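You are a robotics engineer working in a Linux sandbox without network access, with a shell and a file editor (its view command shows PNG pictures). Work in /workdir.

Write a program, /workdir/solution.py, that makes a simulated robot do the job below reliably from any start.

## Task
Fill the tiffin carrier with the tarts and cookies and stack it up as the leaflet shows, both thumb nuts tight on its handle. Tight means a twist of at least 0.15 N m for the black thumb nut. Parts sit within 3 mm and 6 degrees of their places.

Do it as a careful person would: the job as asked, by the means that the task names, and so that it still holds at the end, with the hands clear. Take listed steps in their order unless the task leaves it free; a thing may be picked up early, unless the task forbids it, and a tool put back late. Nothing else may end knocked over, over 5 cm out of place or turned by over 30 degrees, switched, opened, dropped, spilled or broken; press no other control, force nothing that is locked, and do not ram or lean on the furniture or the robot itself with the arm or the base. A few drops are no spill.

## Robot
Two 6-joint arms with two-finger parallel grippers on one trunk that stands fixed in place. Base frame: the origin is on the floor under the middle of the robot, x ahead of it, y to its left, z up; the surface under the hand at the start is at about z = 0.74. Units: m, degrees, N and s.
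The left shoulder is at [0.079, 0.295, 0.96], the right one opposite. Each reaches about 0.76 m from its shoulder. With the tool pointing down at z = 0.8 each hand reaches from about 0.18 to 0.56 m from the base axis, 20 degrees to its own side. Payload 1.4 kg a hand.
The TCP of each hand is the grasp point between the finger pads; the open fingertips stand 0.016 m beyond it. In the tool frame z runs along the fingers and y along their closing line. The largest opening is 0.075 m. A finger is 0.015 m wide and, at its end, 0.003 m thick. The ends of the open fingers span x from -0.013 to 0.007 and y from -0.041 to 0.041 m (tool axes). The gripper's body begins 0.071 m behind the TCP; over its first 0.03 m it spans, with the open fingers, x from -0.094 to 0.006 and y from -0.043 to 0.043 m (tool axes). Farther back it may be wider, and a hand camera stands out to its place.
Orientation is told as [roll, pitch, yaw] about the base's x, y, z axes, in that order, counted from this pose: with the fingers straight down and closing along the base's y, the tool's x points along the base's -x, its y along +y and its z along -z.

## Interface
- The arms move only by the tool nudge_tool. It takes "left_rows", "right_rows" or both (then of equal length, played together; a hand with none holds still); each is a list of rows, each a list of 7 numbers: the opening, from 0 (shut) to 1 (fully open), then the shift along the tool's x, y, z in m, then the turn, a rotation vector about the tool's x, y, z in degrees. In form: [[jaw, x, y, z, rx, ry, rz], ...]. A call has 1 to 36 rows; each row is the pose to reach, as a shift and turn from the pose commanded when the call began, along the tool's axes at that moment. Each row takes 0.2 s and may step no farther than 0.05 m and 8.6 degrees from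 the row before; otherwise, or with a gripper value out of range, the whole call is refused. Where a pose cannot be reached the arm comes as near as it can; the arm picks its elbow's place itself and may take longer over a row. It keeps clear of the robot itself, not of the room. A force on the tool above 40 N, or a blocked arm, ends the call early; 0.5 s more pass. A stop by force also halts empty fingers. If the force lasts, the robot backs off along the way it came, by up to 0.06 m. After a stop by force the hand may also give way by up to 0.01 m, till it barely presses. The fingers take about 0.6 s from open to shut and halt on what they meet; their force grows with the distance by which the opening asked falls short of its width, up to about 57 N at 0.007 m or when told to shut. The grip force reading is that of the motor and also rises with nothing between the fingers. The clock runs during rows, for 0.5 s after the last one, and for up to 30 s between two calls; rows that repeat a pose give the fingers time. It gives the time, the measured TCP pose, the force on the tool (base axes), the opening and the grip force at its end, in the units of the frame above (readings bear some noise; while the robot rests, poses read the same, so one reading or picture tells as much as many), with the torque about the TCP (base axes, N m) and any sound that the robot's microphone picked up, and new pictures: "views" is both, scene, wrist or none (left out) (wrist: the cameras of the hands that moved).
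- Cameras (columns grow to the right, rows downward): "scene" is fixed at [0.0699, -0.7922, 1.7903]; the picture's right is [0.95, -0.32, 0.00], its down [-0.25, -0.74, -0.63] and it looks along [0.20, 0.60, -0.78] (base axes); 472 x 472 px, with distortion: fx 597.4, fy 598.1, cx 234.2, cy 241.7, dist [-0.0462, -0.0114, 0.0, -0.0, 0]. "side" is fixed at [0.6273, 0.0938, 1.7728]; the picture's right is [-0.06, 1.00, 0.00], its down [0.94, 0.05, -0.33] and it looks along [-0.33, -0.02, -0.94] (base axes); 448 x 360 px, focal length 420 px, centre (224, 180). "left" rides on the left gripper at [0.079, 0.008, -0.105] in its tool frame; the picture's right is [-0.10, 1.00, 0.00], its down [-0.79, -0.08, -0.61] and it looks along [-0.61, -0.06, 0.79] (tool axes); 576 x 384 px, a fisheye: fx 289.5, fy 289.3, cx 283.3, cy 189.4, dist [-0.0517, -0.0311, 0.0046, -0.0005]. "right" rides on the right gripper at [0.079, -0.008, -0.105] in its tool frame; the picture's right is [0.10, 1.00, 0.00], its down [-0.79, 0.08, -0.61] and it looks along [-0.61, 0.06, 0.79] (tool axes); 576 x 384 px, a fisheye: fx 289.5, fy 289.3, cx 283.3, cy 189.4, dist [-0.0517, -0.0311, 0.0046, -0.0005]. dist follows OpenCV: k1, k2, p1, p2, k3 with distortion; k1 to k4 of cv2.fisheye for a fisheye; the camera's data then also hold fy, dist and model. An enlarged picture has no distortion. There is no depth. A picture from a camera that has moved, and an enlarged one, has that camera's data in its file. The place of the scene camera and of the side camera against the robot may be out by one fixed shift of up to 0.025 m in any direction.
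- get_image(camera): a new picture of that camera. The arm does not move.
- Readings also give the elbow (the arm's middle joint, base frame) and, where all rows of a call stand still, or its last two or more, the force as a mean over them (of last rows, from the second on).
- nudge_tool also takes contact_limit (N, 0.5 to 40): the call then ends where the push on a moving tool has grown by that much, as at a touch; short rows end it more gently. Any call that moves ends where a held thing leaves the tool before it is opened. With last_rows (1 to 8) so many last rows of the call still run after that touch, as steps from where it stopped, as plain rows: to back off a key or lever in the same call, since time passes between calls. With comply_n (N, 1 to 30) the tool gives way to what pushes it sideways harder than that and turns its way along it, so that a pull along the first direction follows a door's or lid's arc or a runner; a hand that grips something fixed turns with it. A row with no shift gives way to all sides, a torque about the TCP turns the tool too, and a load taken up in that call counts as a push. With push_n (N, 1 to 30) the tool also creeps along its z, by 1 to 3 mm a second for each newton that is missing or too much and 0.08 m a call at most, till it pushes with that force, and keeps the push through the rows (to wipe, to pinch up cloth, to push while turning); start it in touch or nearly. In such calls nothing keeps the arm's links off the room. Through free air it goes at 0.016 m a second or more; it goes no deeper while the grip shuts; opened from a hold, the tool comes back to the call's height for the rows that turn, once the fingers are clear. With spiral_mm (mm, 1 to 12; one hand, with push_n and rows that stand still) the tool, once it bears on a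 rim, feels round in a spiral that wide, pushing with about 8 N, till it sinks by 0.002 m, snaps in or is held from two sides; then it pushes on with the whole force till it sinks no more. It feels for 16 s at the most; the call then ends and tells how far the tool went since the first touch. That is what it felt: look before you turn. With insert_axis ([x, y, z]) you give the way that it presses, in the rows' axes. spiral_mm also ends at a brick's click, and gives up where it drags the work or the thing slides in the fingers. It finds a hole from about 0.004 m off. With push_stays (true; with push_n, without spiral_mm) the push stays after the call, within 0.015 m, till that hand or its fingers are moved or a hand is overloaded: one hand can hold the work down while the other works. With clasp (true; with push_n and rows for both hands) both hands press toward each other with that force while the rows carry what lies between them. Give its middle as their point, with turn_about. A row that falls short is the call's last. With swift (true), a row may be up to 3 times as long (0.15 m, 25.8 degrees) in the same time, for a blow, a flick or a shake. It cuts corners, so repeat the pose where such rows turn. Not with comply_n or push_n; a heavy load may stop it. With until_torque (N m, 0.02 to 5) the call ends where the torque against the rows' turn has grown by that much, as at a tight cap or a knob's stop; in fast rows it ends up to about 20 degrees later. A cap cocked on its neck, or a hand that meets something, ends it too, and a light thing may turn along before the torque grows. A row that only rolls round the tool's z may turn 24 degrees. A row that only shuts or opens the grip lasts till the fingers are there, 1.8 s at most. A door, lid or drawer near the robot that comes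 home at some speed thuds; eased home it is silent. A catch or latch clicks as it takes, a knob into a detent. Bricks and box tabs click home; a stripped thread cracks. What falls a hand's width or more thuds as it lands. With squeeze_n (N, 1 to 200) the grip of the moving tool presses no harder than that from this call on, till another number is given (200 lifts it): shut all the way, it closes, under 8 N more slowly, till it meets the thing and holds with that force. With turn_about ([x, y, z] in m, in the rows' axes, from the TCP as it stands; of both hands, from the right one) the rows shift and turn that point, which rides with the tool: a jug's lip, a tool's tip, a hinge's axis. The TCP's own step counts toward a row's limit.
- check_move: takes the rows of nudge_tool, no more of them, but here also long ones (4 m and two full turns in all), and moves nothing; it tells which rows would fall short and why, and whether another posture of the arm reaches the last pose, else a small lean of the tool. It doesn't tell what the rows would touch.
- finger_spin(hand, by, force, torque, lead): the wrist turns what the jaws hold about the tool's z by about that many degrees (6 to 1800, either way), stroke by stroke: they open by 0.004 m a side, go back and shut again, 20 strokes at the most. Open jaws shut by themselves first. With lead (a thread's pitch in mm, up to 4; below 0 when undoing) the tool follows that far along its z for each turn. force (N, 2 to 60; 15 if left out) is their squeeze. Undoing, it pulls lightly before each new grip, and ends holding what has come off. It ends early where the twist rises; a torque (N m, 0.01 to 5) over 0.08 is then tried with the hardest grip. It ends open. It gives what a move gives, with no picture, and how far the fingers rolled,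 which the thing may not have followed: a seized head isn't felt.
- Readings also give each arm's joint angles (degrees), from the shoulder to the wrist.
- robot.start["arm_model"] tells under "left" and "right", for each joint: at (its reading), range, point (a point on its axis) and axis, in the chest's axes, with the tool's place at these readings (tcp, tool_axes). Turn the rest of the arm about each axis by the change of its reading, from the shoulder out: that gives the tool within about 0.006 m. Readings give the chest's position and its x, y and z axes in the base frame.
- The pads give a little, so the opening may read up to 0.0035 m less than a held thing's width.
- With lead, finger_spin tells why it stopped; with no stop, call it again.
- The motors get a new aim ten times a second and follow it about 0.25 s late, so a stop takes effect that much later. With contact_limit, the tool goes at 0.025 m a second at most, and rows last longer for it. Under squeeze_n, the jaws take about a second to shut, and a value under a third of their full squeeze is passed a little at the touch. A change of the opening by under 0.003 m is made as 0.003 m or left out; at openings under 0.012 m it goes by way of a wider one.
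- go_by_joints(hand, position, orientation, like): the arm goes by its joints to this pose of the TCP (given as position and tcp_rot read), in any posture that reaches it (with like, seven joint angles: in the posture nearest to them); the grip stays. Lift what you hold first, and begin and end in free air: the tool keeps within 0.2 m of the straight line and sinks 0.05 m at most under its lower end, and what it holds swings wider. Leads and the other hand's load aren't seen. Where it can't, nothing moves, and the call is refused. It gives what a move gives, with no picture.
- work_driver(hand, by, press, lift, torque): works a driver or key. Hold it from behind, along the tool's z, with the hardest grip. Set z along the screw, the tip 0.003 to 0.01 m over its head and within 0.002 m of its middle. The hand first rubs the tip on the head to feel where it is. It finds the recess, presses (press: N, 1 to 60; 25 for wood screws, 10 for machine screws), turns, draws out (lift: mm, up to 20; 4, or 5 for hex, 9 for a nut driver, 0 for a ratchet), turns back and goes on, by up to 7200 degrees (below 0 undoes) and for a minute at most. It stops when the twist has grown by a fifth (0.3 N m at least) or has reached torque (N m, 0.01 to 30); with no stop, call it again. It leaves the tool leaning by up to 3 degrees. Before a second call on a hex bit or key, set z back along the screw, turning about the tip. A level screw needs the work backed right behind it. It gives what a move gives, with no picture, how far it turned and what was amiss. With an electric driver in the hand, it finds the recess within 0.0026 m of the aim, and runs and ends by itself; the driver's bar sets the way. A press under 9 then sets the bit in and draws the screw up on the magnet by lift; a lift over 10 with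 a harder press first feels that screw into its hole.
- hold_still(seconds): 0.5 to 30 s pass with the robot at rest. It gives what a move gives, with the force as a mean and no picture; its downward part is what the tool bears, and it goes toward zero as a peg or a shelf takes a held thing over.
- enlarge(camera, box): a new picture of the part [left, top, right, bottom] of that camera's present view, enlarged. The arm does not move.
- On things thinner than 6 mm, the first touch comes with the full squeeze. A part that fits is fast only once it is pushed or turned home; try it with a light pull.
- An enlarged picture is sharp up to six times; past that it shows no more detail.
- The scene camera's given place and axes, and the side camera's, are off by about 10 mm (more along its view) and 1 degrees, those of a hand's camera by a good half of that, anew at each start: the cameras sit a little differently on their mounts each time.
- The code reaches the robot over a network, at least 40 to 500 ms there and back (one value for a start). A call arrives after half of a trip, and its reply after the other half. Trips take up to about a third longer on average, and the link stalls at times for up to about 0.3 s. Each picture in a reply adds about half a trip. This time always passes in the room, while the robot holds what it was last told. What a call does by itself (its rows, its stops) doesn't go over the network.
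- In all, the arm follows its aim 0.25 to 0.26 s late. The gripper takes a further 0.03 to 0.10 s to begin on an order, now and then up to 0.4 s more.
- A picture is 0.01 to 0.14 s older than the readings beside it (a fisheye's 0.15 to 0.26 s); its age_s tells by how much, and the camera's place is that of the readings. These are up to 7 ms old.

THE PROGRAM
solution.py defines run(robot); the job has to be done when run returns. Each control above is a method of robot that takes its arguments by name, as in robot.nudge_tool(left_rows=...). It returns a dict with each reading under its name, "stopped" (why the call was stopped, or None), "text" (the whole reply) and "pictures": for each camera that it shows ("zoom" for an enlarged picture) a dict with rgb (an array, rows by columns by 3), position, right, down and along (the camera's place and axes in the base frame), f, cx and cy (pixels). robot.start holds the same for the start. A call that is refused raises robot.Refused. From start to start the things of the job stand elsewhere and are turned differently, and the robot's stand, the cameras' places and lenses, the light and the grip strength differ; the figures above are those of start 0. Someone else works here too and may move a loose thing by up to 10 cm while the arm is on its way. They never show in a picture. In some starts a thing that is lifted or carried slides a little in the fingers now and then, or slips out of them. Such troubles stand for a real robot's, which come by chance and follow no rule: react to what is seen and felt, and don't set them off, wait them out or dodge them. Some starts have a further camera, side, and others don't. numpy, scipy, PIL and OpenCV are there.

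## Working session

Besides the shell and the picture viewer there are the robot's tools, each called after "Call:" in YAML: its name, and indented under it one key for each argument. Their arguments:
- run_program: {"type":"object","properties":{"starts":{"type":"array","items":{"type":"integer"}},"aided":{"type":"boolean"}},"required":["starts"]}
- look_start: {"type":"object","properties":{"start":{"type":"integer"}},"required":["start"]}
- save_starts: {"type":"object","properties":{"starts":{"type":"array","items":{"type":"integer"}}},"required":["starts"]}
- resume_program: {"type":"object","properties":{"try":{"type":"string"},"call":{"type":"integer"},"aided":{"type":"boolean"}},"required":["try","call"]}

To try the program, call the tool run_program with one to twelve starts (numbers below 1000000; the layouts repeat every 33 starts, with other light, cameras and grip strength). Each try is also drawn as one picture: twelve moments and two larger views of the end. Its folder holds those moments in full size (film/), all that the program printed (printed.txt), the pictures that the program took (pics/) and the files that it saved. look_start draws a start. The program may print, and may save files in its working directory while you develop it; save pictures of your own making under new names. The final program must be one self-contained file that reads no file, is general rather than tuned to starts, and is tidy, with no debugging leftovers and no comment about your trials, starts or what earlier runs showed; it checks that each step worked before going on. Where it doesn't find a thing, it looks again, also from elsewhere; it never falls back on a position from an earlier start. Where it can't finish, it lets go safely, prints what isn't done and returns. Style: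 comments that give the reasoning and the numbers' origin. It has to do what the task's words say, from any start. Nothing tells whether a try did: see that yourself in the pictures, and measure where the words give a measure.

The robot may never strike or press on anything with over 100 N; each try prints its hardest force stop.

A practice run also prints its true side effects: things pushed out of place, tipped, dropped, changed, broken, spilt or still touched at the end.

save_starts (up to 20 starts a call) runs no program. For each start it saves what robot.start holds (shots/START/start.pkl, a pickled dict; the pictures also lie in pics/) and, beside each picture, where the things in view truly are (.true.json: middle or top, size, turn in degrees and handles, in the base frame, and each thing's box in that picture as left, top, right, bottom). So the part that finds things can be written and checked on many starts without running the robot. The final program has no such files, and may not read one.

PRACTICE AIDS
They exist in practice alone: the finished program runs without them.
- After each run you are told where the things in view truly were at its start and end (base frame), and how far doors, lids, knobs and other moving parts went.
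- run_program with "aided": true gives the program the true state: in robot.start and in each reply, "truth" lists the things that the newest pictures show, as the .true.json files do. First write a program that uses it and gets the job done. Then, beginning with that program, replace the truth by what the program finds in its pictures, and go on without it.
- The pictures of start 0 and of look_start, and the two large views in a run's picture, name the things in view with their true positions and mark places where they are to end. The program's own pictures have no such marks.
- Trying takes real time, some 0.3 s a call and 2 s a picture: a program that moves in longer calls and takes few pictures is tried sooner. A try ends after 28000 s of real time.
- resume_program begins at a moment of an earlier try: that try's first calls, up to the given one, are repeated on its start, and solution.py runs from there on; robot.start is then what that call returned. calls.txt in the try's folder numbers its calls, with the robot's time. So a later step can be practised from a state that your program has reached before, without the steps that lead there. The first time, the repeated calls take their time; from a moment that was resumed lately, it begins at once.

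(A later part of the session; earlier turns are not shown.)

```bash
cd /workdir && cat src/c_view.py src/d_arm.py
```

```text
# ---------------------------------------------------------------------------------------------
# Pictures, and fitting shapes to their edges.
# ---------------------------------------------------------------------------------------------
def reported_camera(picture):
    T = shift(*picture["position"])
    axes = np.array([picture["right"], picture["down"], picture["along"]], float).T
    T[:3, :3] = Rotation.from_matrix(axes).as_matrix()
    return T


class View:
    """A picture of a hand's camera (plain fisheye or enlarged) with the camera's pose T."""

    def __init__(self, picture, T):
        self.rgb, self.T = np.asarray(picture["rgb"]), T
        self.f = np.array([picture["f"], picture.get("fy", picture["f"])])
        self.centre = np.array([picture["cx"], picture["cy"]]) - 0.5  # pixel middles at whole numbers
        self.dist = picture["dist"] if picture.get("model") == "fisheye" else None
        self.size = np.array(self.rgb.shape[1::-1])
        # On a log scale an edge is as strong in shade as in light.
        self.log = np.log(self.rgb.astype(np.float32) + 14)
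        self.blocked = np.zeros(self.rgb.shape[:2], np.uint8)
        self.edge_maps = {}

    @property
    def eye(self):
        return self.T[:3, 3]

    def bend(self, angle):
        t, k = np.minimum(angle, 1.35) ** 2, self.dist
        return 1 + t * (k[0] + t * (k[1] + t * (k[2] + t * k[3])))

    def project(self, points):
        v = (np.asarray(points) - self.eye) @ self.T[:3, :3]
        if self.dist is None:
            return v[..., :2] / np.maximum(v[..., 2:], 1e-4) * self.f + self.centre
        out = np.hypot(v[..., :1], v[..., 1:2]) + 1e-12
        angle = np.arctan2(out, v[..., 2:])
        return v[..., :2] / out * angle * self.bend(angle) * self.f + self.centre

    def rays(self, pixels):
        x = (np.asarray(pixels, float) - self.centre) / self.f
        if self.dist is None:
            v = unit(np.concatenate([x, np.ones_like(x[..., :1])], -1))
        else:
            angle = out = norm(x)[..., None] + 1e-12
            for _ in range(15):
                angle = out / self.bend(angle)
            v = np.concatenate([x / out * np.sin(angle), np.cos(angle)], -1)
        return v @ self.T[:3, :3].T

    def on_level(self, pixels, z):
        way = self.rays(pixels)
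        return self.eye + way * (z - self.eye[2]) / np.minimum(way[..., 2:], -1e-3)

    def shows(self, points, margin=3):
        """Which points are inside the picture and not behind the hand."""
        u = self.project(points)
        ok = ((u > margin) & (u < self.size - 1 - margin)).all(-1)
        ok &= unit(np.asarray(points) - self.eye) @ self.T[:3, 2] > 0.5  # the lens's rim is smeared
        u = np.where(ok[..., None], u, 0).astype(int)
        return ok & (self.blocked[u[..., 1], u[..., 0]] == 0)

    def block(self, corners, grow=2):
        """Mark a convex thing as hiding what is behind it."""
        t = np.linspace(0, 0.5, 3)[:, None, None, None]
        P = (corners[:, None] * t + corners[None] * (1 - t)).reshape(-1, 3)
        outline = cv2.convexHull(np.clip(self.project(P), -4000, 4000).astype(np.int32))
        cv2.fillConvexPoly(self.blocked, outline, 1)
        cv2.polylines(self.blocked, [outline], True, 1, 2 * grow + 1)

    def sample(self, image, pixels):
        u = np.asarray(pixels, np.float32).reshape(len(pixels), -1, 2)
        out = cv2.remap(image, u[..., 0], u[..., 1], cv2.INTER_LINEAR, borderMode=cv2.BORDER_REPLICATE)
        return out.reshape(pixels.shape[:-1] + image.shape[2:])

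    def pixel_motion(self, points):
        """How each point's pixel moves per metre along x, y and z: N x 2 x 3."""
        u = self.project(points)
        return np.stack([(self.project(points + d) - u) / 1e-5 for d in np.eye(3) * 1e-5], -1)

    def edge_map(self, blur):
        """For 8 directions across an edge, how clearly (0 to 1) each pixel lies on such an edge."""
        blur = round(max(1.0, blur) * 2) / 2
        if blur not in self.edge_maps:
            smooth = cv2.GaussianBlur(self.log, (0, 0), blur)
            gx, gy = (cv2.Sobel(smooth, -1, *d) * (blur * 2.5 / 8) for d in ((1, 0), (0, 1)))
            xx, xy, yy = (gx * gx).sum(2), (gx * gy).sum(2), (gy * gy).sum(2)
            maps = []
            for a in np.arange(8) * np.pi / 8:
                c, s = math.cos(a), math.sin(a)
                across = np.maximum(xx * c * c + 2 * xy * c * s + yy * s * s, 0)
                along = np.maximum(xx + yy - across, 0)
                step = np.maximum(np.sqrt(across) - np.sqrt(along), 0)
                maps.append(step / (step + 0.12))
            self.edge_maps[blur] = np.array(maps, np.float32)
        return self.edge_maps[blur]

    def find_edges(self, pixels, normals, reach):
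        """From each pixel, the distance along its normal to the likeliest edge, and how clear that is."""
        step = np.maximum(reach / 10, 0.5)[:, None]
        k = np.arange(-12, 13)
        tangents = normals[:, ::-1] * [1, -1]
        line_ = pixels[:, None] + (k * step)[..., None] * normals[:, None]
        profile = np.mean([self.sample(self.log, line_ + o * tangents[:, None]) for o in (-2, -1, 0, 1, 2)], 0)
        rise = norm(profile[:, 2:] - profile[:, :-2])
        inner = rise[:, 1:-1]
        clear = inner / (inner + 0.08) * ((inner > rise[:, :-2]) & (inner >= rise[:, 2:]))
        best = (clear * np.exp(-2 * (k[2:-2] * step / reach[:, None]) ** 2)).argmax(1)
        rows = np.arange(len(pixels))
        a, b, c = rise[rows, best], rise[rows, best + 1], rise[rows, best + 2]
        between = np.clip(0.5 * (a - c) / np.minimum(a - 2 * b + c, -1e-6), -0.5, 0.5)
        return (k[2:-2][best] + between) * step[:, 0], np.clip(clear[rows, best] * 1.5 - 0.3, 0, 1)


class Thing:
    def __init__(self, name, kind, T, shape=None):
        self.name, self.kind, self.T = name, kind, T
        self.shape = shape or SHAPES[kind]
        self.doubt = 0.0  # how unlike its name it looked from afar
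        self.small = kind in ("pastry", "nut")
        self.examined = not self.small  # whether its name and its way up are known

    def at(self, T):
        return Thing(self.name, self.kind, T, self.shape)

    @property
    def middle(self):
        return apply(self.T, self.shape.middle)

    def balls(self):
        return moved_balls(self.T, self.shape.balls)

    def corners(self, grow=0.0):
        return apply(self.T, grid(*zip(self.shape.low - grow, self.shape.high + grow)))

    def outline(self, view, others=(), spacing=3.0):
        """The edge points that the view shows, with their directions, in the thing's own frame."""
        eye = apply(inv(self.T), view.eye)
        X, along = self.shape.edges(eye)
        world = apply(self.T, X)
        keep = np.flatnonzero(view.shows(world))
        if len(keep):
            walked = np.cumsum(np.r_[0, np.minimum(norm(np.diff(view.project(world[keep]), axis=0)), spacing)])
            keep = keep[np.unique(walked // (spacing * 0.999), return_index=True)[1]]
            keep = keep[~self.shape.hides(X[keep], eye)]
        for other in others:
            keep = keep[~other.shape.hides(apply(inv(other.T), world[keep]), apply(inv(other.T), view.eye))]
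        return X[keep], along[keep]

    def outlines(self, views, others=()):
        found = [(view, self.outline(view, others)) for view in views]
        return [(view, outline) for view, outline in found if len(outline[0]) >= 4]


def project_outline(view, T, outline, pivot):
    """Pixels, normals, pixels per metre, and the pixels' motion (N x 2 x 6) as the thing moves about pivot."""
    X = apply(T, outline[0])
    motion = view.pixel_motion(X)
    tangents = unit(np.einsum("nij,nj->ni", motion, outline[1] @ T[:3, :3].T))
    normals = tangents[:, ::-1] * [-1, 1]
    turning = np.cross((X - pivot)[:, None], motion) * math.radians(1)
    scale = norm(np.einsum("nij,ni->nj", motion, normals))
    return view.project(X), normals, scale, np.concatenate([motion, turning], -1)


def edge_equations(view, T, outline, pivot, reach):
    """Weighted equations A d = b that pull an outline onto the edges within reach, and each point's support."""
    pixels, normals, scale, motion = project_outline(view, T, outline, pivot)
    reach_px = np.maximum(reach * scale, 1.5)
    offset, clear = view.find_edges(pixels, normals, reach_px)
    noise = 0.5 + 0.25 * MM * scale  # half a pixel, and a quarter mm for the shapes' sizes
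    weight = np.sqrt(clear / (1 + (offset / (0.4 * reach_px)) ** 2)) / noise
    support = clear * np.exp(-0.5 * (offset / noise) ** 2)
    return np.einsum("ni,nij->nj", normals, motion) * weight[:, None], offset * weight, support


def search(T, outlines, pivot, steps, blur, keep=3):
    """Of the candidate moves (rows of six) about pivot, the few that put the outlines best on edges, with their scores."""
    total, count = np.zeros(len(steps), np.float32), 0
    for view, outline in outlines:
        few = slice(None, None, 1 + len(outline[0]) // 260)
        pixels, normals, scale, motion = project_outline(view, T, (outline[0][few], outline[1][few]), pivot)
        maps = view.edge_map(blur * np.median(scale))
        direction = np.round(np.arctan2(normals[:, 1], normals[:, 0]) * 8 / np.pi).astype(int) % 8
        for i in range(0, len(steps), 4000):
            u = (steps[i:i + 4000] @ motion.reshape(-1, 6).T).reshape(-1, len(pixels), 2) + pixels + 0.5
            u = np.clip(u, 0, view.size - 1).astype(np.int32)
            total[i:i + 4000] += maps[direction, u[..., 1], u[..., 0]].sum(1)
        count += len(pixels)
    best = []
    size = np.r_[1, 1, 1, [math.radians(0.05)] * 3]  # a degree moves a point 50 mm out by 0.9 mm
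    while len(best) < keep and total.max() > 0:
        best.append((steps[total.argmax()], total.max() / count))
        total[norm((steps - best[-1][0]) * size) < 4 * blur] = 0
    return best


def moved(T, pivot, d):
    """T after the move d about the point pivot."""
    return shift(*(pivot + d[:3])) @ turn(*d[3:]) @ shift(*-pivot) @ T


def refine(T, outlines, prior, spread, middle, reaches):
    """Pull a pose onto the edges; prior and spread say where it is expected and how surely."""
    support = np.zeros(1)
    for reach in reaches:
        pivot = apply(T, middle)
        parts = [edge_equations(view, T, outline, pivot, reach * MM) for view, outline in outlines]
        A, b, support = (np.concatenate(p) for p in zip(*parts))
        back = gap(T @ shift(*middle), prior @ shift(*middle))
        # Neighbouring points err alike, so four of them count as one.
        d = np.linalg.solve(A.T @ A / 4 + np.diag(1 / spread ** 2), A.T @ b / 4 + back / spread ** 2)
        T = moved(T, pivot, d)
    return T, float(support.mean())


def fit(thing, views, spread, others=(), steps=None, blur=0.7 * MM):
    """The thing's pose in these views and the share (0 to 1) of its outline that edges bear out.

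    spread holds the expected errors of thing.T (three shifts, three turns); steps are the moves to try first.
    """
    spread, middle = np.array(spread, float), thing.shape.middle
    seen = thing.outlines(views, others)
    if sum(len(o[0]) for _, o in seen) < 16:
        return thing.T, 0.0
    starts = [np.zeros(6)] + ([] if steps is None else [d for d, _ in search(thing.T, seen, thing.middle, steps, blur)])
    tries = [refine(moved(thing.T, thing.middle, d), seen, thing.T, spread, middle, (2, 1.4, 1)) for d in starts]
    T = max(tries, key=lambda t: t[1])[0]
    seen = thing.at(T).outlines(views, others)
    if not seen:
        return thing.T, 0.0
    return refine(T, seen, thing.T, spread, middle, (1.4, 1, 0.7, 0.7))


def steps_around(view, point, across, deep, step, yaw=0.0, yaw_step=1.5):
    """Candidate moves: fine across the line of sight, coarse along it, and turns about the vertical."""
    sight = unit(point - view.eye)
    right = unit(np.cross(sight, view.T[:3, 1]))
    g = grid(span(across, step), span(across, step), span(deep, 3 * step), span(yaw, yaw_step))
    return np.c_[g[:, :3] @ np.array([right, np.cross(sight, right), sight]), np.zeros((len(g), 2)), g[:, 3]]


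# ---------------------------------------------------------------------------------------------
# The arms.
# ---------------------------------------------------------------------------------------------
JOINTS = [0, 1, 3, 4, 5, 6]  # the third of the seven readings is no joint on this arm
BENT_ELBOW = 28.0  # the elbow reads 14 degrees when straight; near that it is slow to answer
FRICTION = np.array([0.2, 0.3, 0.22, 0.22, 0.22, 0.22])  # degrees that each joint trails its aim by, as read
# A sway of the aims that dies away leaves each joint in the middle of that band; with these signs the
# joints' sways mostly cancel at the fingers.
SHAKE = np.outer([0.5, -0.5, 0.4, -0.35, 0.3, -0.25, 0.2, -0.1, 0], [1, 1, -1, 1, 1, 1])


class Kinematics:
    """A waist, three parallel pitch joints, a wrist swing and a roll; the last two axes meet."""

    def __init__(self, model, chest):
        self.at = np.array(model["at"], float)[JOINTS]
        self.limits = np.array(model["range"], float)[JOINTS]
        self.limits[2, 0] = BENT_ELBOW
        self.points = points = np.array(model["point"], float)[JOINTS] + chest
        self.axes = unit(np.array(model["axis"], float)[JOINTS])
        self.home = shift(*(np.array(model["tcp"]) + chest))
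        self.home[:3, :3] = Rotation.from_matrix(np.array(model["tool_axes"]).T).as_matrix()
        self.waist = points[0]
        wrist = points[5] + self.axes[5] * ((points[4] - points[5]) @ self.axes[5])
        self.wrist = apply(inv(self.home), wrist)
        out = np.cross(self.axes[1], UP)
        shoulder, elbow, bend, end = (complex((p - self.waist) @ out, p[2]) for p in (*points[1:4], wrist))
        self.shoulder, self.links = shoulder, (abs(elbow - shoulder), abs(bend - elbow), abs(end - bend))
        self.signs = np.sign([self.axes[0, 2], -1, 1, 1, self.axes[4] @ out, -self.axes[5, 2]])
        self.zero = np.zeros(6)
        self.zero = self.solve(self.home) - self.at

    def forward(self, angles):
        T = np.eye(4)
        for point, axis, angle in zip(self.points, self.axes, angles - self.at):
            joint = turn(*axis * angle)
            joint[:3, 3] = point - joint[:3, :3] @ point
            T = T @ joint
        return T @ self.home

    def solve(self, T):
        """The joint angles, elbow up, for one tool pose or many; out of reach the arm is straight."""
        x, y, fingers = T[..., :3, 0], T[..., :3, 1], T[..., :3, 2]
        wrist = T[..., :3, :3] @ self.wrist + T[..., :3, 3]
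        level = (wrist - self.waist) * [1, 1, 0]
        out = unit(level)
        left = np.cross(UP, out)
        swing_axis = unit(np.cross(fingers, left))
        pitch = np.arctan2(fingers[..., 2], dot(fingers, out))  # the last link points the way the fingers do
        upper, fore, last = self.links
        reach = norm(level) + 1j * wrist[..., 2] - last * np.exp(1j * pitch) - self.shoulder
        elbow = np.arccos(np.clip((abs(reach) ** 2 - upper ** 2 - fore ** 2) / (2 * upper * fore), -1, 1))
        rise = np.angle(reach) + np.arctan2(fore * np.sin(elbow), upper + fore * np.cos(elbow))
        angles = [np.arctan2(out[..., 1], out[..., 0]), rise, elbow, rise - elbow - pitch,
                  np.arcsin(dot(fingers, left)), np.arctan2(dot(y, swing_axis), -dot(x, swing_axis))]
        return np.degrees(np.stack(angles, -1)) * self.signs - self.zero


class Arm:
    """One arm with its gripper and its camera. Its poses are true ones, as far as it is calibrated."""

    def __init__(self, robot, side):
        self.robot, self.side = robot, side
        self.kin = Kinematics(robot.start["arm_model"][side], np.array(robot.start["chest position"]))
        self.load = self.held = self.grasp = None  # the part in the hand, its pose in the tool frame, and how it was taken
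        self.take(robot.start)
        self.opening = OPEN
        self.lead = np.zeros(6)  # how far each joint's aim is ahead of the joint
        self.lens = View(robot.start["pictures"][side], np.eye(4))
        self.mount = self.told_mount = inv(self.read) @ reported_camera(robot.start["pictures"][side])
        self.set_errors(np.zeros(9))

    def set_errors(self, errors):
        """Six errors of the joints' readings, and the error of the tool's place in the start posture."""
        self.errors = errors
        self.offset = shift(*(errors[6:] + pos(self.kin.home) - pos(self.kin.forward(self.kin.at + errors[:6]))))

    def find_mount(self, pictures):
        """The camera sits up to a centimetre off its told place; the fingers' outline in its pictures tells how."""
        sides = [FINGER_CORNERS * [1, s, 1] + [0, s * self.width / 2, 0] for s in SIDES]
        lines = [line(corners[a], corners[b]) for corners in sides for a, b in FINGER_EDGES]
        outline = tuple(np.concatenate(part) for part in zip(*lines))
        seen = [(View(picture, self.told_mount), outline) for picture in pictures]
        eye, still = pos(self.told_mount), np.eye(4)
        steps = steps_around(seen[0][0], TIP, 15 * MM, 15 * MM, MM)
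        spread = np.array([5 * MM] * 3 + [0.35] * 3)
        tries = [refine(shift(*d[:3]), seen, still, spread, eye, (2, 2, 1.4, 1, 1, 0.7, 0.7))
                 for d, _ in search(still, seen, eye, steps, 0.7 * MM)]
        self.mount = inv(max(tries, key=lambda t: t[1])[0]) @ self.told_mount

    def take(self, reply):
        self.read = shift(*reply[self.side + "_position"]) @ TOOL_DOWN
        self.read[:3, :3] = Rotation.from_euler("xyz", reply[self.side + "_tcp_rot"], degrees=True).as_matrix() @ self.read[:3, :3]
        self.angles = self.kin.solve(self.read)
        self.width = reply[self.side + "_grip_width"]
        self.reply = reply
        if self.load:
            self.load.T = self.T @ self.held

    def pose_at(self, angles):
        return self.offset @ self.kin.forward(angles + self.errors[:6])

    def angles_for(self, T):
        return self.kin.solve(inv(self.offset) @ T) - self.errors[:6]

    @property
    def T(self):
        return self.pose_at(self.angles)

    def margin(self, T):
        """Degrees that the joints have to spare at T (one pose or many)."""
        angles = self.angles_for(T)
        return np.minimum(angles - self.kin.limits[:, 0], self.kin.limits[:, 1] - angles).min(-1)

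    def within_reach(self, T):
        """T, moved toward or away from the waist just as far as the arm needs."""
        out = unit((pos(T) - self.kin.waist) * [1, 1, 0])
        poses = np.array([shift(*out * d) @ T for d in sorted(span(0.15, 0.005), key=abs)])
        return poses[np.argmax(self.margin(poses) > 0)]

    def call(self, name, **arguments):
        reply = getattr(self.robot, name)(**arguments)
        self.take(reply)
        return reply

    def play(self, steps, **options):
        """Play rows, given as poses relative to the tool; tells whether they ran to their end."""
        rows = [[self.opening / OPEN, *pos(S), *Rotation.from_matrix(S[:3, :3]).as_rotvec(degrees=True)] for S in steps]
        reply = self.call("nudge_tool", **{self.side + "_rows": np.round(rows, 6).tolist()}, **options)
        if self.load and "left the tool" in (reply["stopped"] or ""):
            raise Lost("the %s slipped in the fingers" % self.load.name)
        return not reply["stopped"]

    def follow(self, path, pace=0.03, rest=1, shake=False, **options):
        """Go through the poses at up to pace (m) a row, setting out and arriving gently.

        Rows are reckoned from the measured pose, so whatever the soft joints fell short by is made up.
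        """
        path = [self.T, *path]
        gaps = [gap(a, b) for a, b in zip(path, path[1:])]
        rows = np.cumsum([0] + [max(norm(d[:3]) / pace, norm(d[3:]) / 7, 1e-6) for d in gaps])
        count = math.ceil(rows[-1] + min(2.4, 2 * rows[-1]))
        strides = [min(1, 0.3 * (k + 1), 0.3 * (count - k)) for k in range(count)]
        angles = self.angles
        push = np.clip(abs(self.angles_for(path[-1]) - angles) / FRICTION - 1, 0, 1)  # small moves would overshoot
        aims = [self.kin.forward(angles + self.lead)]
        for at in np.cumsum(strides) / sum(strides) * rows[-1]:
            i = min(np.searchsorted(rows, at) - 1, len(gaps) - 1)
            before, angles = angles, self.angles_for(nudged(path[i], gaps[i] * (at - rows[i]) / (rows[i + 1] - rows[i])))
            # A joint that turns back stays put until its aim has crossed the band of its friction.
            self.lead = np.clip(self.lead + push * (angles - before), -FRICTION, FRICTION)
            aims.append(self.kin.forward(angles + self.lead))
        if shake:
            aims += [self.kin.forward(angles + sway) for sway in SHAKE]
        aims += aims[-1:] * rest
        done = all(self.play([inv(aims[i]) @ T for T in aims[i + 1:i + 37]], **options) for i in range(0, len(aims) - 1, 36))
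        self.lead = np.zeros(6) if shake else np.clip(self.lead + angles - self.angles, -FRICTION, FRICTION)
        return done

    def settle(self, T, within=0.5 * MM, tries=4):
        """Close the last millimetres to T, which friction and sag leave."""
        for _ in range(tries):
            d = gap(self.T @ shift(*TIP), T @ shift(*TIP))
            if norm(d[:3]) < within and norm(d[3:]) < 0.5:
                break
            self.follow([T], rest=0, shake=True)

    def play_poses(self, start, poses, **options):
        """Move the aim as from start through the poses; unlike follow, this keeps up any push that is on."""
        aims = [self.kin.forward(angles) for angles in self.angles_for(np.array([start, *poses]))]
        return self.play([inv(aims[0]) @ T for T in aims[1:]], **options)

    def grip(self, opening, rows=3, **options):
        self.opening = opening
        self.play([np.eye(4)] * rows, **options)

    def picture(self):
        return self.robot.get_image(camera=self.side)["pictures"][self.side]

    def look(self, around=None):
        """A view from this hand's camera; enlarged to the points around, if given."""
        if around is None:
            return self.view_of(self.picture(), self.width)
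        self.lens.T = self.T @ self.mount
        u = np.clip(self.lens.project(around), 0, self.lens.size - 1)
        middle, half = (u.min(0) + u.max(0)) / 2, max(np.ptp(u, axis=0).max() / 2, 40)
        box = np.r_[np.maximum(middle - half, 0), np.minimum(middle + half, self.lens.size)]
        return self.view_of(self.robot.enlarge(camera=self.side, box=box.astype(int).tolist())["pictures"]["zoom"], self.width)

    def view_of(self, picture, opening):
        angles = self.kin.solve(reported_camera(picture) @ inv(self.told_mount))
        T = self.pose_at(angles)
        view = View(picture, T @ self.mount)
        view.arm, view.angles = self, angles
        for piece in Gripper.at(opening).seen:
            view.block(apply(T, piece))
        return view
```

```bash
cd /workdir && cat src/e_grasp.py src/f_find.py
```

```text
# ---------------------------------------------------------------------------------------------
# Grasps, and how well an arm can make them.
# ---------------------------------------------------------------------------------------------
class Grasp:
    """The tool's pose in a part's frame, with the pads' point depth (mm) behind the tips at point (mm)."""

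    def __init__(self, point, yaw, tilt, depth, width, spare, roll=0.0, cost=0.0):
        self.T = tool(np.array(point) * MM, yaw, tilt, roll) @ shift(z=depth * MM - TIP[2])
        self.width, self.opening = width * MM, min(OPEN, (width + spare) * MM)
        self.parting = (width + spare / 2) * MM  # enough to let go
        self.cost = cost


def righting(z, width):
    """Grasps from every side, for a small part that lies on its side or on its head."""
    return [Grasp((0, 0, z), 0, tilt, depth, width, 12, cost=cost)
            for tilt in range(-180, 180, 5) if abs(tilt - 15) > 35 for depth, cost in ((5.5, 1), (3.5, 2.5))]


TILTS = (0, 10, 20, 30, 40, 47)  # at 50 degrees the camera is down on the table
GRASPS = {
    # The bare base is light enough to be carried by the top of a rod.
    "base": [Grasp((ROD_X / MM, 0, 105), yaw, tilt, 5, 6, 22, cost=abs(abs(yaw) - 90) / 45)
             for yaw in (-135, -110, -90, -70, 70, 90, 110, 135, 180) for tilt in TILTS],
    # A tier is pinched by a divider, clear of the crossing one, with the tips' lower corner 1 mm over the floor.
    "tier": [Grasp(turn(z=yaw)[:3, :3] @ [along, 0, 5 + 5.5 * math.sin(math.radians(tilt))], yaw, tilt, 0, 3, 16)
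             for yaw in (0, 90) for tilt in TILTS for along in (-15, 19) if along < 0 or tilt >= 20],
    "lid": [Grasp((0, 0, 19.5), yaw, tilt, 7, 19.6, 16) for yaw in range(0, 180, 15) for tilt in TILTS],
    "handle": [Grasp((0, 0, 47), 90, tilt, 10, 57.6, 16) for tilt in TILTS]
              + [Grasp((0, 0, 49.5), 0, tilt, 8, 18, 16, cost=0.5) for tilt in TILTS],
    "nut": [Grasp((0, 0, 12), 0, tilt, 6, 23.7, 14) for tilt in TILTS] + righting(11.5, 23.7),
    # A pastry is held by the rim of its cup. The cup's wall leans by 8 degrees, so the hand may, too.
    "pastry": [Grasp((0, 0, 13.4), 0, tilt, 5.5, 29.4, 12, roll, cost=abs(roll) / 20)
               for tilt in (-20, -10, *TILTS) for roll in (-8, 0, 8)] + righting(12, 29.4),
}
# A pastry keeps a dent from about 7 N on, and the squeeze overshoots by up to 4 N at the touch. 200 N lifts the limit.
SQUEEZE = {"pastry": 1, "nut": 30}
ROUND = np.array([turn(z=yaw) for yaw in range(0, 360, 15)])
SYMMETRIES = {kind: ROUND if kind in ("nut", "pastry") else ROUND[::12] for kind in SHAPES}
SLIMMEST = tool([0, 0, 0], 0, 20)[2, :3]  # the tool's direction along which the fingers taper evenly


def near_balls(balls, point, reach=0.27):
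    return balls[(norm(balls[:, :3] - point) < reach) & (balls[:, 2] + balls[:, 3] > point[2] - 0.03)]


def in_sight(eye, point, balls):
    """Whether nothing taller than a tier stands between the eye and a small part at point."""
    balls = balls[balls[:, 2] > point[2] + 0.025]
    way = point - eye
    along = np.clip((balls[:, :3] - eye) @ way / (way @ way), 0, 1)
    return (norm(balls[:, :3] - eye - along[:, None] * way) > balls[:, 3] + along * 0.012).all()


def best_pose(arm, poses, opening, balls, lift, extra=0.0, watched=None):
    """The cost and the index of the cheapest of these tool poses; the cost grows as room and reach run out."""
    hand = Gripper.at(opening)
    above = hand.lowest(poses) > TABLE
    if not above.any():
        return np.inf, None
    angles, margin = arm.angles_for(poses), np.minimum(arm.margin(poses), arm.margin(raised(poses, lift)))
    costs = extra + (np.maximum(16 - margin, 0) / 12) ** 2 + ((angles[:, 4] - 90) / 45) ** 2 + (angles[:, 5] / 130) ** 2
    costs += 2 * (1 - poses[:, 2, :3] @ SLIMMEST) + 0.4 * np.minimum(abs(angles - arm.angles).max(1) / 40, 1)
    costs[(margin < 0) | ~above] = np.inf
    best = np.inf, None
    for i in np.argsort(costs):
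        if costs[i] >= best[0]:
            break
        room = hand.clearance(poses[i], balls)
        cost = costs[i] + (max(7 * MM - room, 0) / (2.5 * MM)) ** 2
        if watched is not None and cost < best[0]:
            cost += 6 * sum(not in_sight(pos(raised(poses[i], h) @ arm.mount), watched, balls) for h in (lift, lift / 3))
        if room > -MM and cost < best[0]:
            best = cost, i
    return best


# ---------------------------------------------------------------------------------------------
# Finding the parts. Nearly all of them are upright drums, so each picture is laid on a grid over
# the table and searched for their outlines: the far half of the top rim and the near half of the foot.
# ---------------------------------------------------------------------------------------------
CELL = 2 * MM
GRID_X, GRID_Y = np.arange(0.10, 0.86, CELL), np.arange(-0.56, 0.66, CELL)  # a little more than the hands reach
GROUND = grid(GRID_X, GRID_Y).reshape(len(GRID_X), len(GRID_Y), 2)
# Radius, and the heights of the foot and of the rim (mm). A pastry may stand on the table or on the board.
DRUMS = {"tier": [(55, 30, 30)], "disc": [(56, 2, 6)], "small": [(14, 2, 14), (14, 10, 22), (11.6, 6, 16)],
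         "eye": [(9, 2, 6)]}


def ground(height):
    return np.dstack([GROUND, np.full(GROUND.shape[:2], TABLE + height)])


def cell_of(points):
    cells = np.round((np.asarray(points)[..., :2] - GROUND[0, 0]) / CELL).astype(int)
    return tuple(np.moveaxis(np.clip(cells, 0, np.array(GROUND.shape[:2]) - 1), -1, 0))


def sees_well(view, points):
    """Shown, and from no more than 55 degrees off the vertical."""
    return view.shows(points) & (unit(view.eye - points)[..., 2] > 0.57)


# Log colour as redness, blueness (both against green) and brightness.
TINT = np.array([[1, 0, 1 / 3], [-1, -1, 1 / 3], [0, 1, 1 / 3]], np.float32)

# The parts' tints against the table, as measured in the hands' pictures.
TINTS = {"green": (-0.21, -0.18, -0.3), "yellow": (0.11, -0.39, -0.2), "pink": (0.28, 0.04, -0.1), "lid": (-0.28, 0.33, -0.1),
         "pineapple": (0.28, -0.66, -0.3), "chocolate": (0.18, -0.09, -0.7), "cashew": (0.33, -0.42, -0.3), "nut": (0.01, 0.01, -0.9)}
TIERS, PASTRIES = ("green", "yellow", "pink"), ("pineapple", "chocolate", "cashew")


def find_table_tint(arm, views):
    """Colours are judged against the bare table, which fills most of the middle of the room's picture."""
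    points = ground(0)[::5, ::5].reshape(-1, 3)
    points = points[(abs(points[:, :2] - [0.5, 0.05]) < [0.2, 0.3]).all(1)]
    tints = np.concatenate([v.sample(v.log, v.project(points))[sees_well(v, points)] for v in views if v.arm is arm]) @ TINT
    usual = norm(tints[:, :2] - np.median(tints[:, :2], 0)) < 0.1
    arm.table_tint = np.median(tints[usual], 0)


def tint_at(view, points):
    return view.sample(view.log, view.project(points)) @ TINT - view.arm.table_tint


def tint_of(views, points):
    """The middling tint of these points in the views that show them, or None."""
    tints = np.concatenate([tint_at(v, points)[sees_well(v, points)] for v in views])
    return np.median(tints, 0) if len(tints) >= len(points) / 3 else None


def ring(xy, radius, height, count=24):
    a = np.arange(count) * 2 * np.pi / count
    return np.c_[xy[0] + radius * np.cos(a), xy[1] + radius * np.sin(a), np.full(count, TABLE + height)]


def ground_edges(view, height):
    """For 8 directions across an edge, how clearly each cell lies on one at this height; and where that is seen."""
    points = ground(height)
    pixels, seen = view.project(points), sees_well(view, points)
    per_x, per_y = (d[seen] for d in np.gradient(pixels, axis=(0, 1)))
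    column, row = np.round(pixels[seen]).astype(int).T
    maps, edges = view.edge_map(1.0), np.zeros((8, *seen.shape), np.float32)
    for k in range(8):
        tangent = per_y * math.cos(k * np.pi / 8) - per_x * math.sin(k * np.pi / 8)
        edges[k][seen] = maps[np.round(np.arctan2(tangent[:, 0], -tangent[:, 1]) * 8 / np.pi).astype(int) % 8, row, column]
    return edges, seen.astype(np.float32)


def drum_scores(view, families):
    """For each family of drums and each cell: how much of such an outline shows there, and how much could."""
    levels = {z: ground_edges(view, z * MM) for z in {z for drums in families.values() for drum in drums for z in drum[1:]}}
    scores = {}
    for family, drums in families.items():
        found = []
        for radius, foot, rim in drums:
            count = 16 if radius < 20 else 48
            total = seen = 0
            for a in np.arange(count) * 2 * np.pi / count:
                out = np.array([math.cos(a), math.sin(a)])
                far, k = (GROUND - view.eye[:2]) @ out > 0, round(a * 8 / np.pi) % 8
                slide = tuple(np.round(-out * radius * MM / CELL).astype(int))
                total += np.where(far, np.roll(levels[rim][0][k], slide, (0, 1)), np.roll(levels[foot][0][k], slide, (0, 1))) / count
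                seen += np.roll(levels[rim][1], slide, (0, 1)) / count
            found.append(total)
        scores[family] = np.max(found, 0), seen
    return scores


def joint_scores(views, families):
    each = [drum_scores(view, families) for view in views]
    return {f: sum(s[f][0] * s[f][1] for s in each) / (sum(s[f][1] ** 2 for s in each) + 0.2) for f in families}


def peaks(score, apart, least):
    """The places and heights of a map's summits, the highest first."""
    score, found = score.copy(), []
    while score.max() > least and len(found) < 60:
        i, j = np.unravel_index(score.argmax(), score.shape)
        found.append((GROUND[i, j], score[i, j]))
        cv2.circle(score, (int(j), int(i)), round(apart / CELL), 0, -1)
    return found


def coloured_parts(views, scores, least):
    """Where the tiers and the lid are: for each, the best outline of its size that has its hue all round."""
    found = {}
    for family, names, radius, height in (("tier", TIERS, 54.5, 22), ("disc", ["lid"], 42, 4)):
        for xy, _ in peaks(scores[family], 60 * MM, least):
            points = ring(xy, radius * MM, height * MM)
            tints = np.concatenate([tint_at(v, points)[sees_well(v, points), :2] for v in views])
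            for name in names:
                alike = (unit(tints) @ unit(np.array(TINTS[name][:2])) > 0.95) & (norm(tints) > 0.1)
                if alike.sum() > 0.5 * max(len(tints), len(points)):
                    found.setdefault(name, xy)
    return found


# How far the joints' readings (degrees) and the tool's place are off as a rule; the wrist is the worst.
ERROR_SPREAD = np.array([1.0, 1.0, 1.0, 3.5, 2.5, 2.5, 4 * MM, 4 * MM, 4 * MM])


def camera_motion(view):
    """How the camera moves (six numbers) with each of its arm's nine errors, these in units of their spread."""
    arm, errors, columns = view.arm, view.arm.errors, []
    for change in np.diag(ERROR_SPREAD) / 100:
        arm.set_errors(errors + change)
        columns.append(gap(view.T, arm.pose_at(view.angles) @ arm.mount) * 100)
    arm.set_errors(errors)
    return np.array(columns).T


def set_errors(arms, views, errors):
    for arm, own in zip(arms, errors.reshape(-1, 9)):
        arm.set_errors(own * ERROR_SPREAD)
    for view in views:
        view.T = view.arm.pose_at(view.angles) @ view.arm.mount


def landmarks(view):
    """Rows of pixel, height and kind for the drums that this one view shows beyond doubt."""
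    scores = {family: total / np.maximum(seen, 0.85) for family, (total, seen) in drum_scores(view, DRUMS).items()}
    rows = []
    for name, xy in coloured_parts([view], scores, 0.42).items():
        rows.append((*xy, TABLE + (4 if name == "lid" else 30) * MM, 1 + list(TINTS).index(name)))
        scores["small"][norm(GROUND - xy) < 85 * MM] = 0
    rows += [(*xy, TABLE + 11 * MM, 0) for xy, _ in peaks(scores["small"], 24 * MM, 0.6)]
    rows = np.array(rows).reshape(-1, 4)
    return np.c_[view.project(rows[:, :3]), rows[:, 2:]]


def align_views(arms, views):
    """Find the arms' errors as those with which all views put the landmarks in the same places."""
    for arm in arms:
        find_table_tint(arm, views)
    marks = [landmarks(view) for view in views]
    owner = np.concatenate([np.full(len(m), k) for k, m in enumerate(marks)])
    kind = np.concatenate(marks)[:, 3]
    pairs = (owner[:, None] != owner) & (kind[:, None] == kind)
    side = np.array([arms.index(views[k].arm) for k in owner])

    def places():
        points, motions = [], []
        for view, m in zip(views, marks):
            P, way, motion = view.on_level(m[:, :2], m[:, 2:3]), view.rays(m[:, :2]), camera_motion(view).T
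            d = motion[:, :3] + np.cross(np.radians(motion[:, 3:]), (P - view.eye)[:, None])
            d = d[..., :2] - d[..., 2:] * (way[:, :2] / way[:, 2:])[:, None]  # back along the ray to its level
            points.append(P[:, :2])
            motions.append(np.kron(np.eye(2)[arms.index(view.arm)], d.transpose(0, 2, 1)))
        return np.concatenate(points), np.concatenate(motions)

    def anneal(P, J, base, errors, allowed, widths):
        """Near landmarks are taken for the same one, ever more strictly, and drawn together."""
        for width in widths:
            now = P + J @ (errors - base)
            near = np.exp(-0.5 * (norm(now[:, None] - now) / width) ** 2) * allowed
            i, j = np.nonzero(near > 0.02)
            weight = np.sqrt(near[i, j] / (near.sum(1)[i] + 1))[:, None] / (0.5 * width + MM)
            A, b = ((J[i] - J[j]) * weight[..., None]).reshape(-1, 18), ((now[j] - now[i]) * weight).ravel()
            errors = errors + np.linalg.solve(A.T @ A + np.eye(18), A.T @ b - errors)
        return near.sum() - errors @ errors / 2, errors

    errors, (P, J) = np.zeros(18), places()
    for k in range(2):
        starts = [errors + np.kron(np.eye(2)[k], [0, 0, 0, a, b, 0, 0, 0, 0]) for a in span(1.5, 0.75) for b in span(1.5, 1.5)]
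        own = pairs & (side[:, None] == k) & (side == k)
        errors[9 * k:9 * k + 9] = max((anneal(P, J, 0, e, own, np.geomspace(18, 5, 10) * MM) for e in starts),
                                      key=lambda found: found[0])[1][9 * k:9 * k + 9]
    for widths in (np.geomspace(14, 5, 10), np.full(5, 4.0)):
        set_errors(arms, views, errors)
        errors = anneal(*places(), errors, errors, pairs, widths * MM)[1]
    set_errors(arms, views, errors)


def adjust(arms, views, things):
    """Refine the arms' errors and the things' places together, on all the edges in all the views."""
    rest = 18 + 6 * len(things)
    outlines = [(n, k, outline) for n, thing in enumerate(things) for view, outline in thing.outlines(good_views(thing, views))
                for k in [views.index(view)]]
    # Tall parts stand level on the table. A pastry may be on the board or lean on it. Each view has a little play of its own.
    loose = [[50 * MM, 50 * MM, *((5 * MM, 5, 5) if t.kind == "pastry" else (0.1 * MM, 0.05, 0.05)), 20] for t in things]
    spread = np.r_[np.ones(18), np.ravel(loose), np.tile([0.7 * MM] * 3 + [0.15] * 3, len(views))]
    x = np.zeros(len(spread))
    x[:18] = np.concatenate([arm.errors / ERROR_SPREAD for arm in arms])
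    first = [thing.T for thing in things]
    for reach in (4, 4, 3, 3, 2.5, 2, 2, 1.5):
        H, g = np.diag(1 / spread ** 2), -x / spread ** 2
        motions = [camera_motion(view) for view in views]
        for n, k, outline in outlines:
            thing, view = things[n], views[k]
            A, b, _ = edge_equations(view, thing.T, outline, pos(thing.T), reach * MM)
            lever = np.cross(np.eye(3), pos(thing.T) - view.eye).T * math.radians(1)
            own = -np.c_[A[:, :3], A[:, 3:] + A[:, :3] @ lever]  # the camera's move is the thing's, reversed
            A = np.c_[own @ motions[k], A, own]
            columns = np.r_[9 * arms.index(view.arm) + np.arange(9), 18 + 6 * n + np.arange(6), rest + 6 * k + np.arange(6)]
            H[np.ix_(columns, columns)] += A.T @ A / 4
            g[columns] += A.T @ b / 4
        x += np.linalg.solve(H, g)
        set_errors(arms, views, x[:18])
        for view, d in zip(views, x[rest:].reshape(-1, 6)):
            view.T = nudged(view.T, d)
        for thing, T, d in zip(things, first, x[18:rest].reshape(-1, 6)):
            thing.T = nudged(T, d)


def good_views(thing, views, most=14):
    corners = thing.corners()
    shown = [(sees_well(v, corners).mean() / norm(v.eye - thing.middle), v) for v in views if sees_well(v, corners).mean() > 0.4]
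    return [v for _, v in sorted(shown, key=lambda s: -s[0])[:most]]


def standing(name, kind, xy, views, yaws=range(0, 180, 15), shape=None):
    """The part that stands on the table near xy, turned the way that suits its edges best, and its score."""
    steps = grid(span(4 * MM, 2 * MM), span(4 * MM, 2 * MM), [0], [0], [0], span(7.5, 2.5))
    best = Thing(name, kind, flat([*xy, TABLE]), shape), 0.0
    for yaw in yaws:
        thing = Thing(name, kind, flat([*xy, TABLE], yaw), shape)
        for d, score in search(thing.T, thing.outlines(good_views(thing, views, 4)), pos(thing.T), steps, 1.2 * MM, keep=1):
            if score > best[1]:
                best = thing.at(nudged(thing.T, d)), score
    return best


def share(views, height, test):
    """For each cell, the share of the views in which its tint at this height passes the test."""
    points = ground(height)
    seen = np.array([sees_well(v, points) for v in views])
    return (np.array([test(tint_at(v, points)) for v in views]) & seen).sum(0) / np.maximum(seen.sum(0), 1).astype(np.float32)


def disc(radius):
    return cv2.getStructuringElement(cv2.MORPH_ELLIPSE, (2 * round(radius / CELL) + 1,) * 2)


def is_grey(tint):
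    """The bare table, in light or shade, and steel."""
    return (norm(tint[..., :2]) < 0.09) & (tint[..., 2] > -0.55)


def is_wood(tint):
    return (tint[..., 0] > 0.12) & (tint[..., 1] < -0.6 * tint[..., 0]) & (tint[..., 1] > -2 * tint[..., 0])


def find_handles(views, eye_scores, free):
    """The handle has two eyes 132 mm apart and, between them and 50 mm up, a grip of brown wood."""
    brown = share(views, 50 * MM, lambda tint: tint[..., 0] > 0.1)
    brown = cv2.blur(cv2.morphologyEx(brown, cv2.MORPH_TOPHAT, disc(20 * MM)), (5, 5))  # wide stretches of wood drop out
    eye_scores = cv2.dilate(eye_scores, disc(CELL))
    yaws = np.arange(0, 180, 3)
    slides = np.round(np.c_[np.cos(np.radians(yaws)), np.sin(np.radians(yaws))] * ROD_X / CELL).astype(int)
    pairs = np.array([np.roll(eye_scores, d, (0, 1)) * np.roll(eye_scores, -d, (0, 1)) for d in slides])
    return [standing("handle", "handle", xy, views, [yaws[pairs.argmax(0)[cell_of(xy)]]])
            for xy, _ in peaks(np.sqrt(pairs.max(0)) * brown * free, 20 * MM, 0.1)[:12]]


def top_tint(views, xy):
    return tint_of(views, np.r_[ring(xy, 9 * MM, 14 * MM), ring(xy, 4 * MM, 14 * MM, 8)])


def footprint(things, grow):
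    mask = np.zeros(GROUND.shape[:2], np.uint8)
    for thing in things:
        cv2.fillConvexPoly(mask, cv2.convexHull(np.stack(cell_of(thing.balls())[::-1], -1).astype(np.int32)), 1)
    return cv2.dilate(mask, disc(grow)) > 0


def find_things(views, wanted, known=()):
    """The parts that these aligned views show on the table: the wanted large ones, and all small ones."""
    scores = joint_scores(views, DRUMS)
    for family in scores:
        scores[family][footprint(known, 3 * MM)] = 0
    things = [standing(name, "lid" if name == "lid" else "tier", xy, views)[0]
              for name, xy in coloured_parts(views, scores, 0.3).items() if name in wanted]
    # The true base and handle score about 0.48, their best look-alikes about 0.3.
    if "base" in wanted:
        steel = cv2.blur(share(views, BASE_HEIGHT, is_grey), (30, 30)) > 0.8
        places = peaks(scores["disc"] * steel * ~footprint(things, 0), 50 * MM, 0.2)[:6]
        things += best_of([standing("base", "base", xy, views) for xy, _ in places], 0.36)
    if "handle" in wanted:
        things += best_of(find_handles(views, scores["eye"], ~footprint([*things, *known], 0)), 0.36)
    # A small part stands by itself on the table or the board, unlike a print on a carton or a label.
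    floor = share(views, 0, lambda tint: is_grey(tint) | is_wood(tint))
    solid = np.concatenate([t.balls() for t in (*things, *known)] + [np.zeros((1, 4))])
    for xy, score in peaks(scores["small"], 22 * MM, 0.48):
        tint = top_tint(views, xy)
        alone = floor[cell_of(ring(xy, 26 * MM, 0))].mean() > 0.5 and (norm(solid[:, :2] - xy) - solid[:, 3]).min() > 8 * MM
        if tint is not None and alone and not is_grey(tint):
            misfit, name = min((norm((tint - TINTS[n]) * [1, 1, 0.25]), n) for n in (*PASTRIES, "nut"))
            things.append(Thing(name, "nut" if name == "nut" else "pastry", flat([*xy, TABLE + (0 if name == "nut" else 3 * MM)])))
            things[-1].doubt = misfit + max(0.65 - score, 0)
    return things


def find_again(carrier, top, views):
    """The carrier, stacked up to top, at its last place or as far from it as a person would move it."""
    near = norm(GROUND - pos(carrier.T)[:2]) < 0.15
    score = joint_scores(views, {"carrier": [(56, 2, round(top / MM))]})["carrier"] * near
    places = [pos(carrier.T)[:2]] + [xy for xy, _ in peaks(score, 30 * MM, 0.2)[:3]]
    return best_of([standing("base", "base", xy, views, shape=carrier.shape) for xy in places], 0.3)


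def best_of(scored, least):
    return [thing for thing, score in sorted(scored, key=lambda s: -s[1])[:1] if score > least]


def columns(mask, height, ball):
    """Balls over the top and the sides of a prism with this footprint."""
    step = round(1.5 * ball / CELL)
    inner = cv2.erode(mask.astype(np.uint8), disc(ball))
    side = GROUND[(inner > cv2.erode(inner, disc(CELL)))][::2]
    rows = [np.c_[xy, np.full((len(xy), 2), [TABLE + z, ball])]
            for xy, z in [(GROUND[::step, ::step][inner[::step, ::step] > 0], height - ball)]
            + [(side, z) for z in np.arange(height - ball, 0, -1.5 * ball)]]
    return np.concatenate(rows)


def find_clutter(views, things):
    """Balls that fill the board and whatever else stands about, and the cells where the table is bare."""
    own = footprint(things, 12 * MM)
    wood = cv2.morphologyEx((share(views, BOARD_HEIGHT, is_wood) > 0.5).astype(np.uint8), cv2.MORPH_OPEN, disc(25 * MM))
    pieces, labels = cv2.connectedComponents(wood)
    board = np.zeros_like(wood)
    for label in range(1, pieces):
        cells = np.argwhere(labels == label)
        if norm(GROUND[tuple(cells.T)].mean(0) - np.mean([pos(t.T)[:2] for t in things if t.kind == "pastry"], 0)) < 0.2:
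            cv2.fillConvexPoly(board, cv2.boxPoints(cv2.minAreaRect(cells[:, ::-1].astype(np.float32))).round().astype(np.int32), 1)
    # The dark label printer, 70 mm high with a white label on it, is the only tall thing among the parts.
    open_table = ~footprint(things, 30 * MM) & (GROUND[..., 0] > 0.27)  # nearer, the views may show the robot's dark stand

    def dark(tint):
        mask = (tint[..., 2] < -0.55) & (tint[..., 0] < 0.03) & open_table
        return cv2.morphologyEx(mask.astype(np.uint8), cv2.MORPH_CLOSE, disc(45 * MM)) > 0

    tall = cv2.morphologyEx(((share(views, 40 * MM, dark) > 0.7) & ~own).astype(np.uint8), cv2.MORPH_OPEN, disc(25 * MM))
    # Between the parts' own places there is surely table, and neither its edge nor the leaflet.
    between = np.zeros_like(wood)
    cv2.fillConvexPoly(between, cv2.convexHull(np.argwhere(own)[:, ::-1].astype(np.int32)), 1)
    bare = (between > 0) & (board == 0) & (cv2.dilate(tall, disc(20 * MM)) == 0)
    return np.r_[columns(board, BOARD_HEIGHT, 4 * MM), columns(tall, 70 * MM, 6 * MM)], board > 0, bare


def resting(thing, floor):
    """The thing, let down or raised till it touches this floor."""
    balls = thing.balls()
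    return thing.at(raised(thing.T, floor - (balls[:, 2] - balls[:, 3]).min()))


# Circles on a small part (radius, z, and the surface's normal there, outward and upward) and each
# kind's hue on them: its underside, its wall, the rim of its top and the middle of its top.
PATCHES = (7, 0, 0, -1), (13.9, 7, 1, -0.14), (11, 19, 0.4, 1), (1.5, 20.3, 0, 1)
HUES = {"pineapple": ((0.15, -0.9), (0.15, -0.9), (0.24, -0.64), (0.55, -0.81)), "chocolate": ((0.27, -0.11),) * 4,
        "cashew": ((0.85, -0.03), (0.85, -0.03), (0.36, -0.49), (0.36, -0.49)), "nut": ((0.0, 0.0),) * 4}


def icing_misfit(thing, view, out):
    """A chocolate tart is one brown all over, but for a white ring of 9.3 mm radius on its top."""
    facing = thing.T[:3, 2] @ unit(view.eye - thing.middle)
    points = apply(thing.T, (np.arange(7, 12, 0.5)[:, None, None] * out + 19.6 * UP * (facing > 0)) * MM)
    light, shown = tint_at(view, points)[..., 2], view.shows(points).all(0)
    if abs(facing) < 0.25 or not shown.any():
        return 0.2
    return abs((light.max(0) - np.median(light) > 0.6)[shown].mean() - (facing > 0))


def likeness(thing, view):
    """How unlike its best name the thing's colours are (0 is a match, 0.5 another colour), and that name."""
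    a = np.arange(32) * np.pi / 16
    out, misfits = np.c_[np.cos(a), np.sin(a), 0 * a], {name: [] for name in HUES if (name == "nut") == (thing.kind == "nut")}
    scale = thing.shape.high / SHAPES["pastry"].high
    for k, (radius, z, outward, upward) in enumerate(PATCHES):
        points, normals = apply(thing.T, (radius * out + z * UP) * scale * MM), unit(outward * out + upward * UP) @ thing.T[:3, :3].T
        hues = tint_at(view, points)[view.shows(points) & (dot(normals, unit(view.eye - points)) > 0.3), :2]
        for name in misfits if len(hues) > 3 else ():
            misfits[name].append(norm(np.median(hues, 0) - HUES[name][k]) / (norm(HUES[name][k]) + 0.3))
    misfit, name = min((np.mean(found or 1.0), name) for name, found in misfits.items())
    return misfit + (0.4 * icing_misfit(thing, view, out) if name == "chocolate" else 0), name


def examine(thing, view, others=()):
    """How a small part near thing's place lies: upright, leaning, on its side or upside down.

    Gives the part as seen, a score (0.6 for a true part, under 0.3 for anything else) and its lead over any other way up.
    """
    tries, middle = [], thing.middle
    steps = steps_around(view, middle, 15 * MM, 5 * MM, 1.25 * MM)
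    for tilt, ways in ((0, 1), (26, 8), (82, 16), (155, 6), (180, 1)):
        for yaw in np.arange(ways) * 360 / ways:
            guess = thing.at(flat(middle, yaw) @ turn(y=tilt) @ shift(*-thing.shape.middle))
            for d, score in search(guess.T, guess.outlines([view], others), middle, steps, 0.7 * MM, keep=1):
                guess = guess.at(nudged(guess.T, d))
                tries.append((score + (tilt in (0, 180)) - 0.3 * likeness(guess, view)[0], guess))
    fits = []
    for _, guess in sorted(tries, key=lambda t: -t[0])[:9]:
        guess.T, support = fit(guess, [view], [4 * MM] * 3 + [8] * 3, others)
        misfit, guess.name = likeness(guess, view)
        fits.append((support - 0.6 * misfit, guess))
    score, best = max(fits, key=lambda f: f[0])
    return best, score, score - max([s for s, other in fits if other.T[:3, 2] @ best.T[:3, 2] < 0.8], default=0.0)
```

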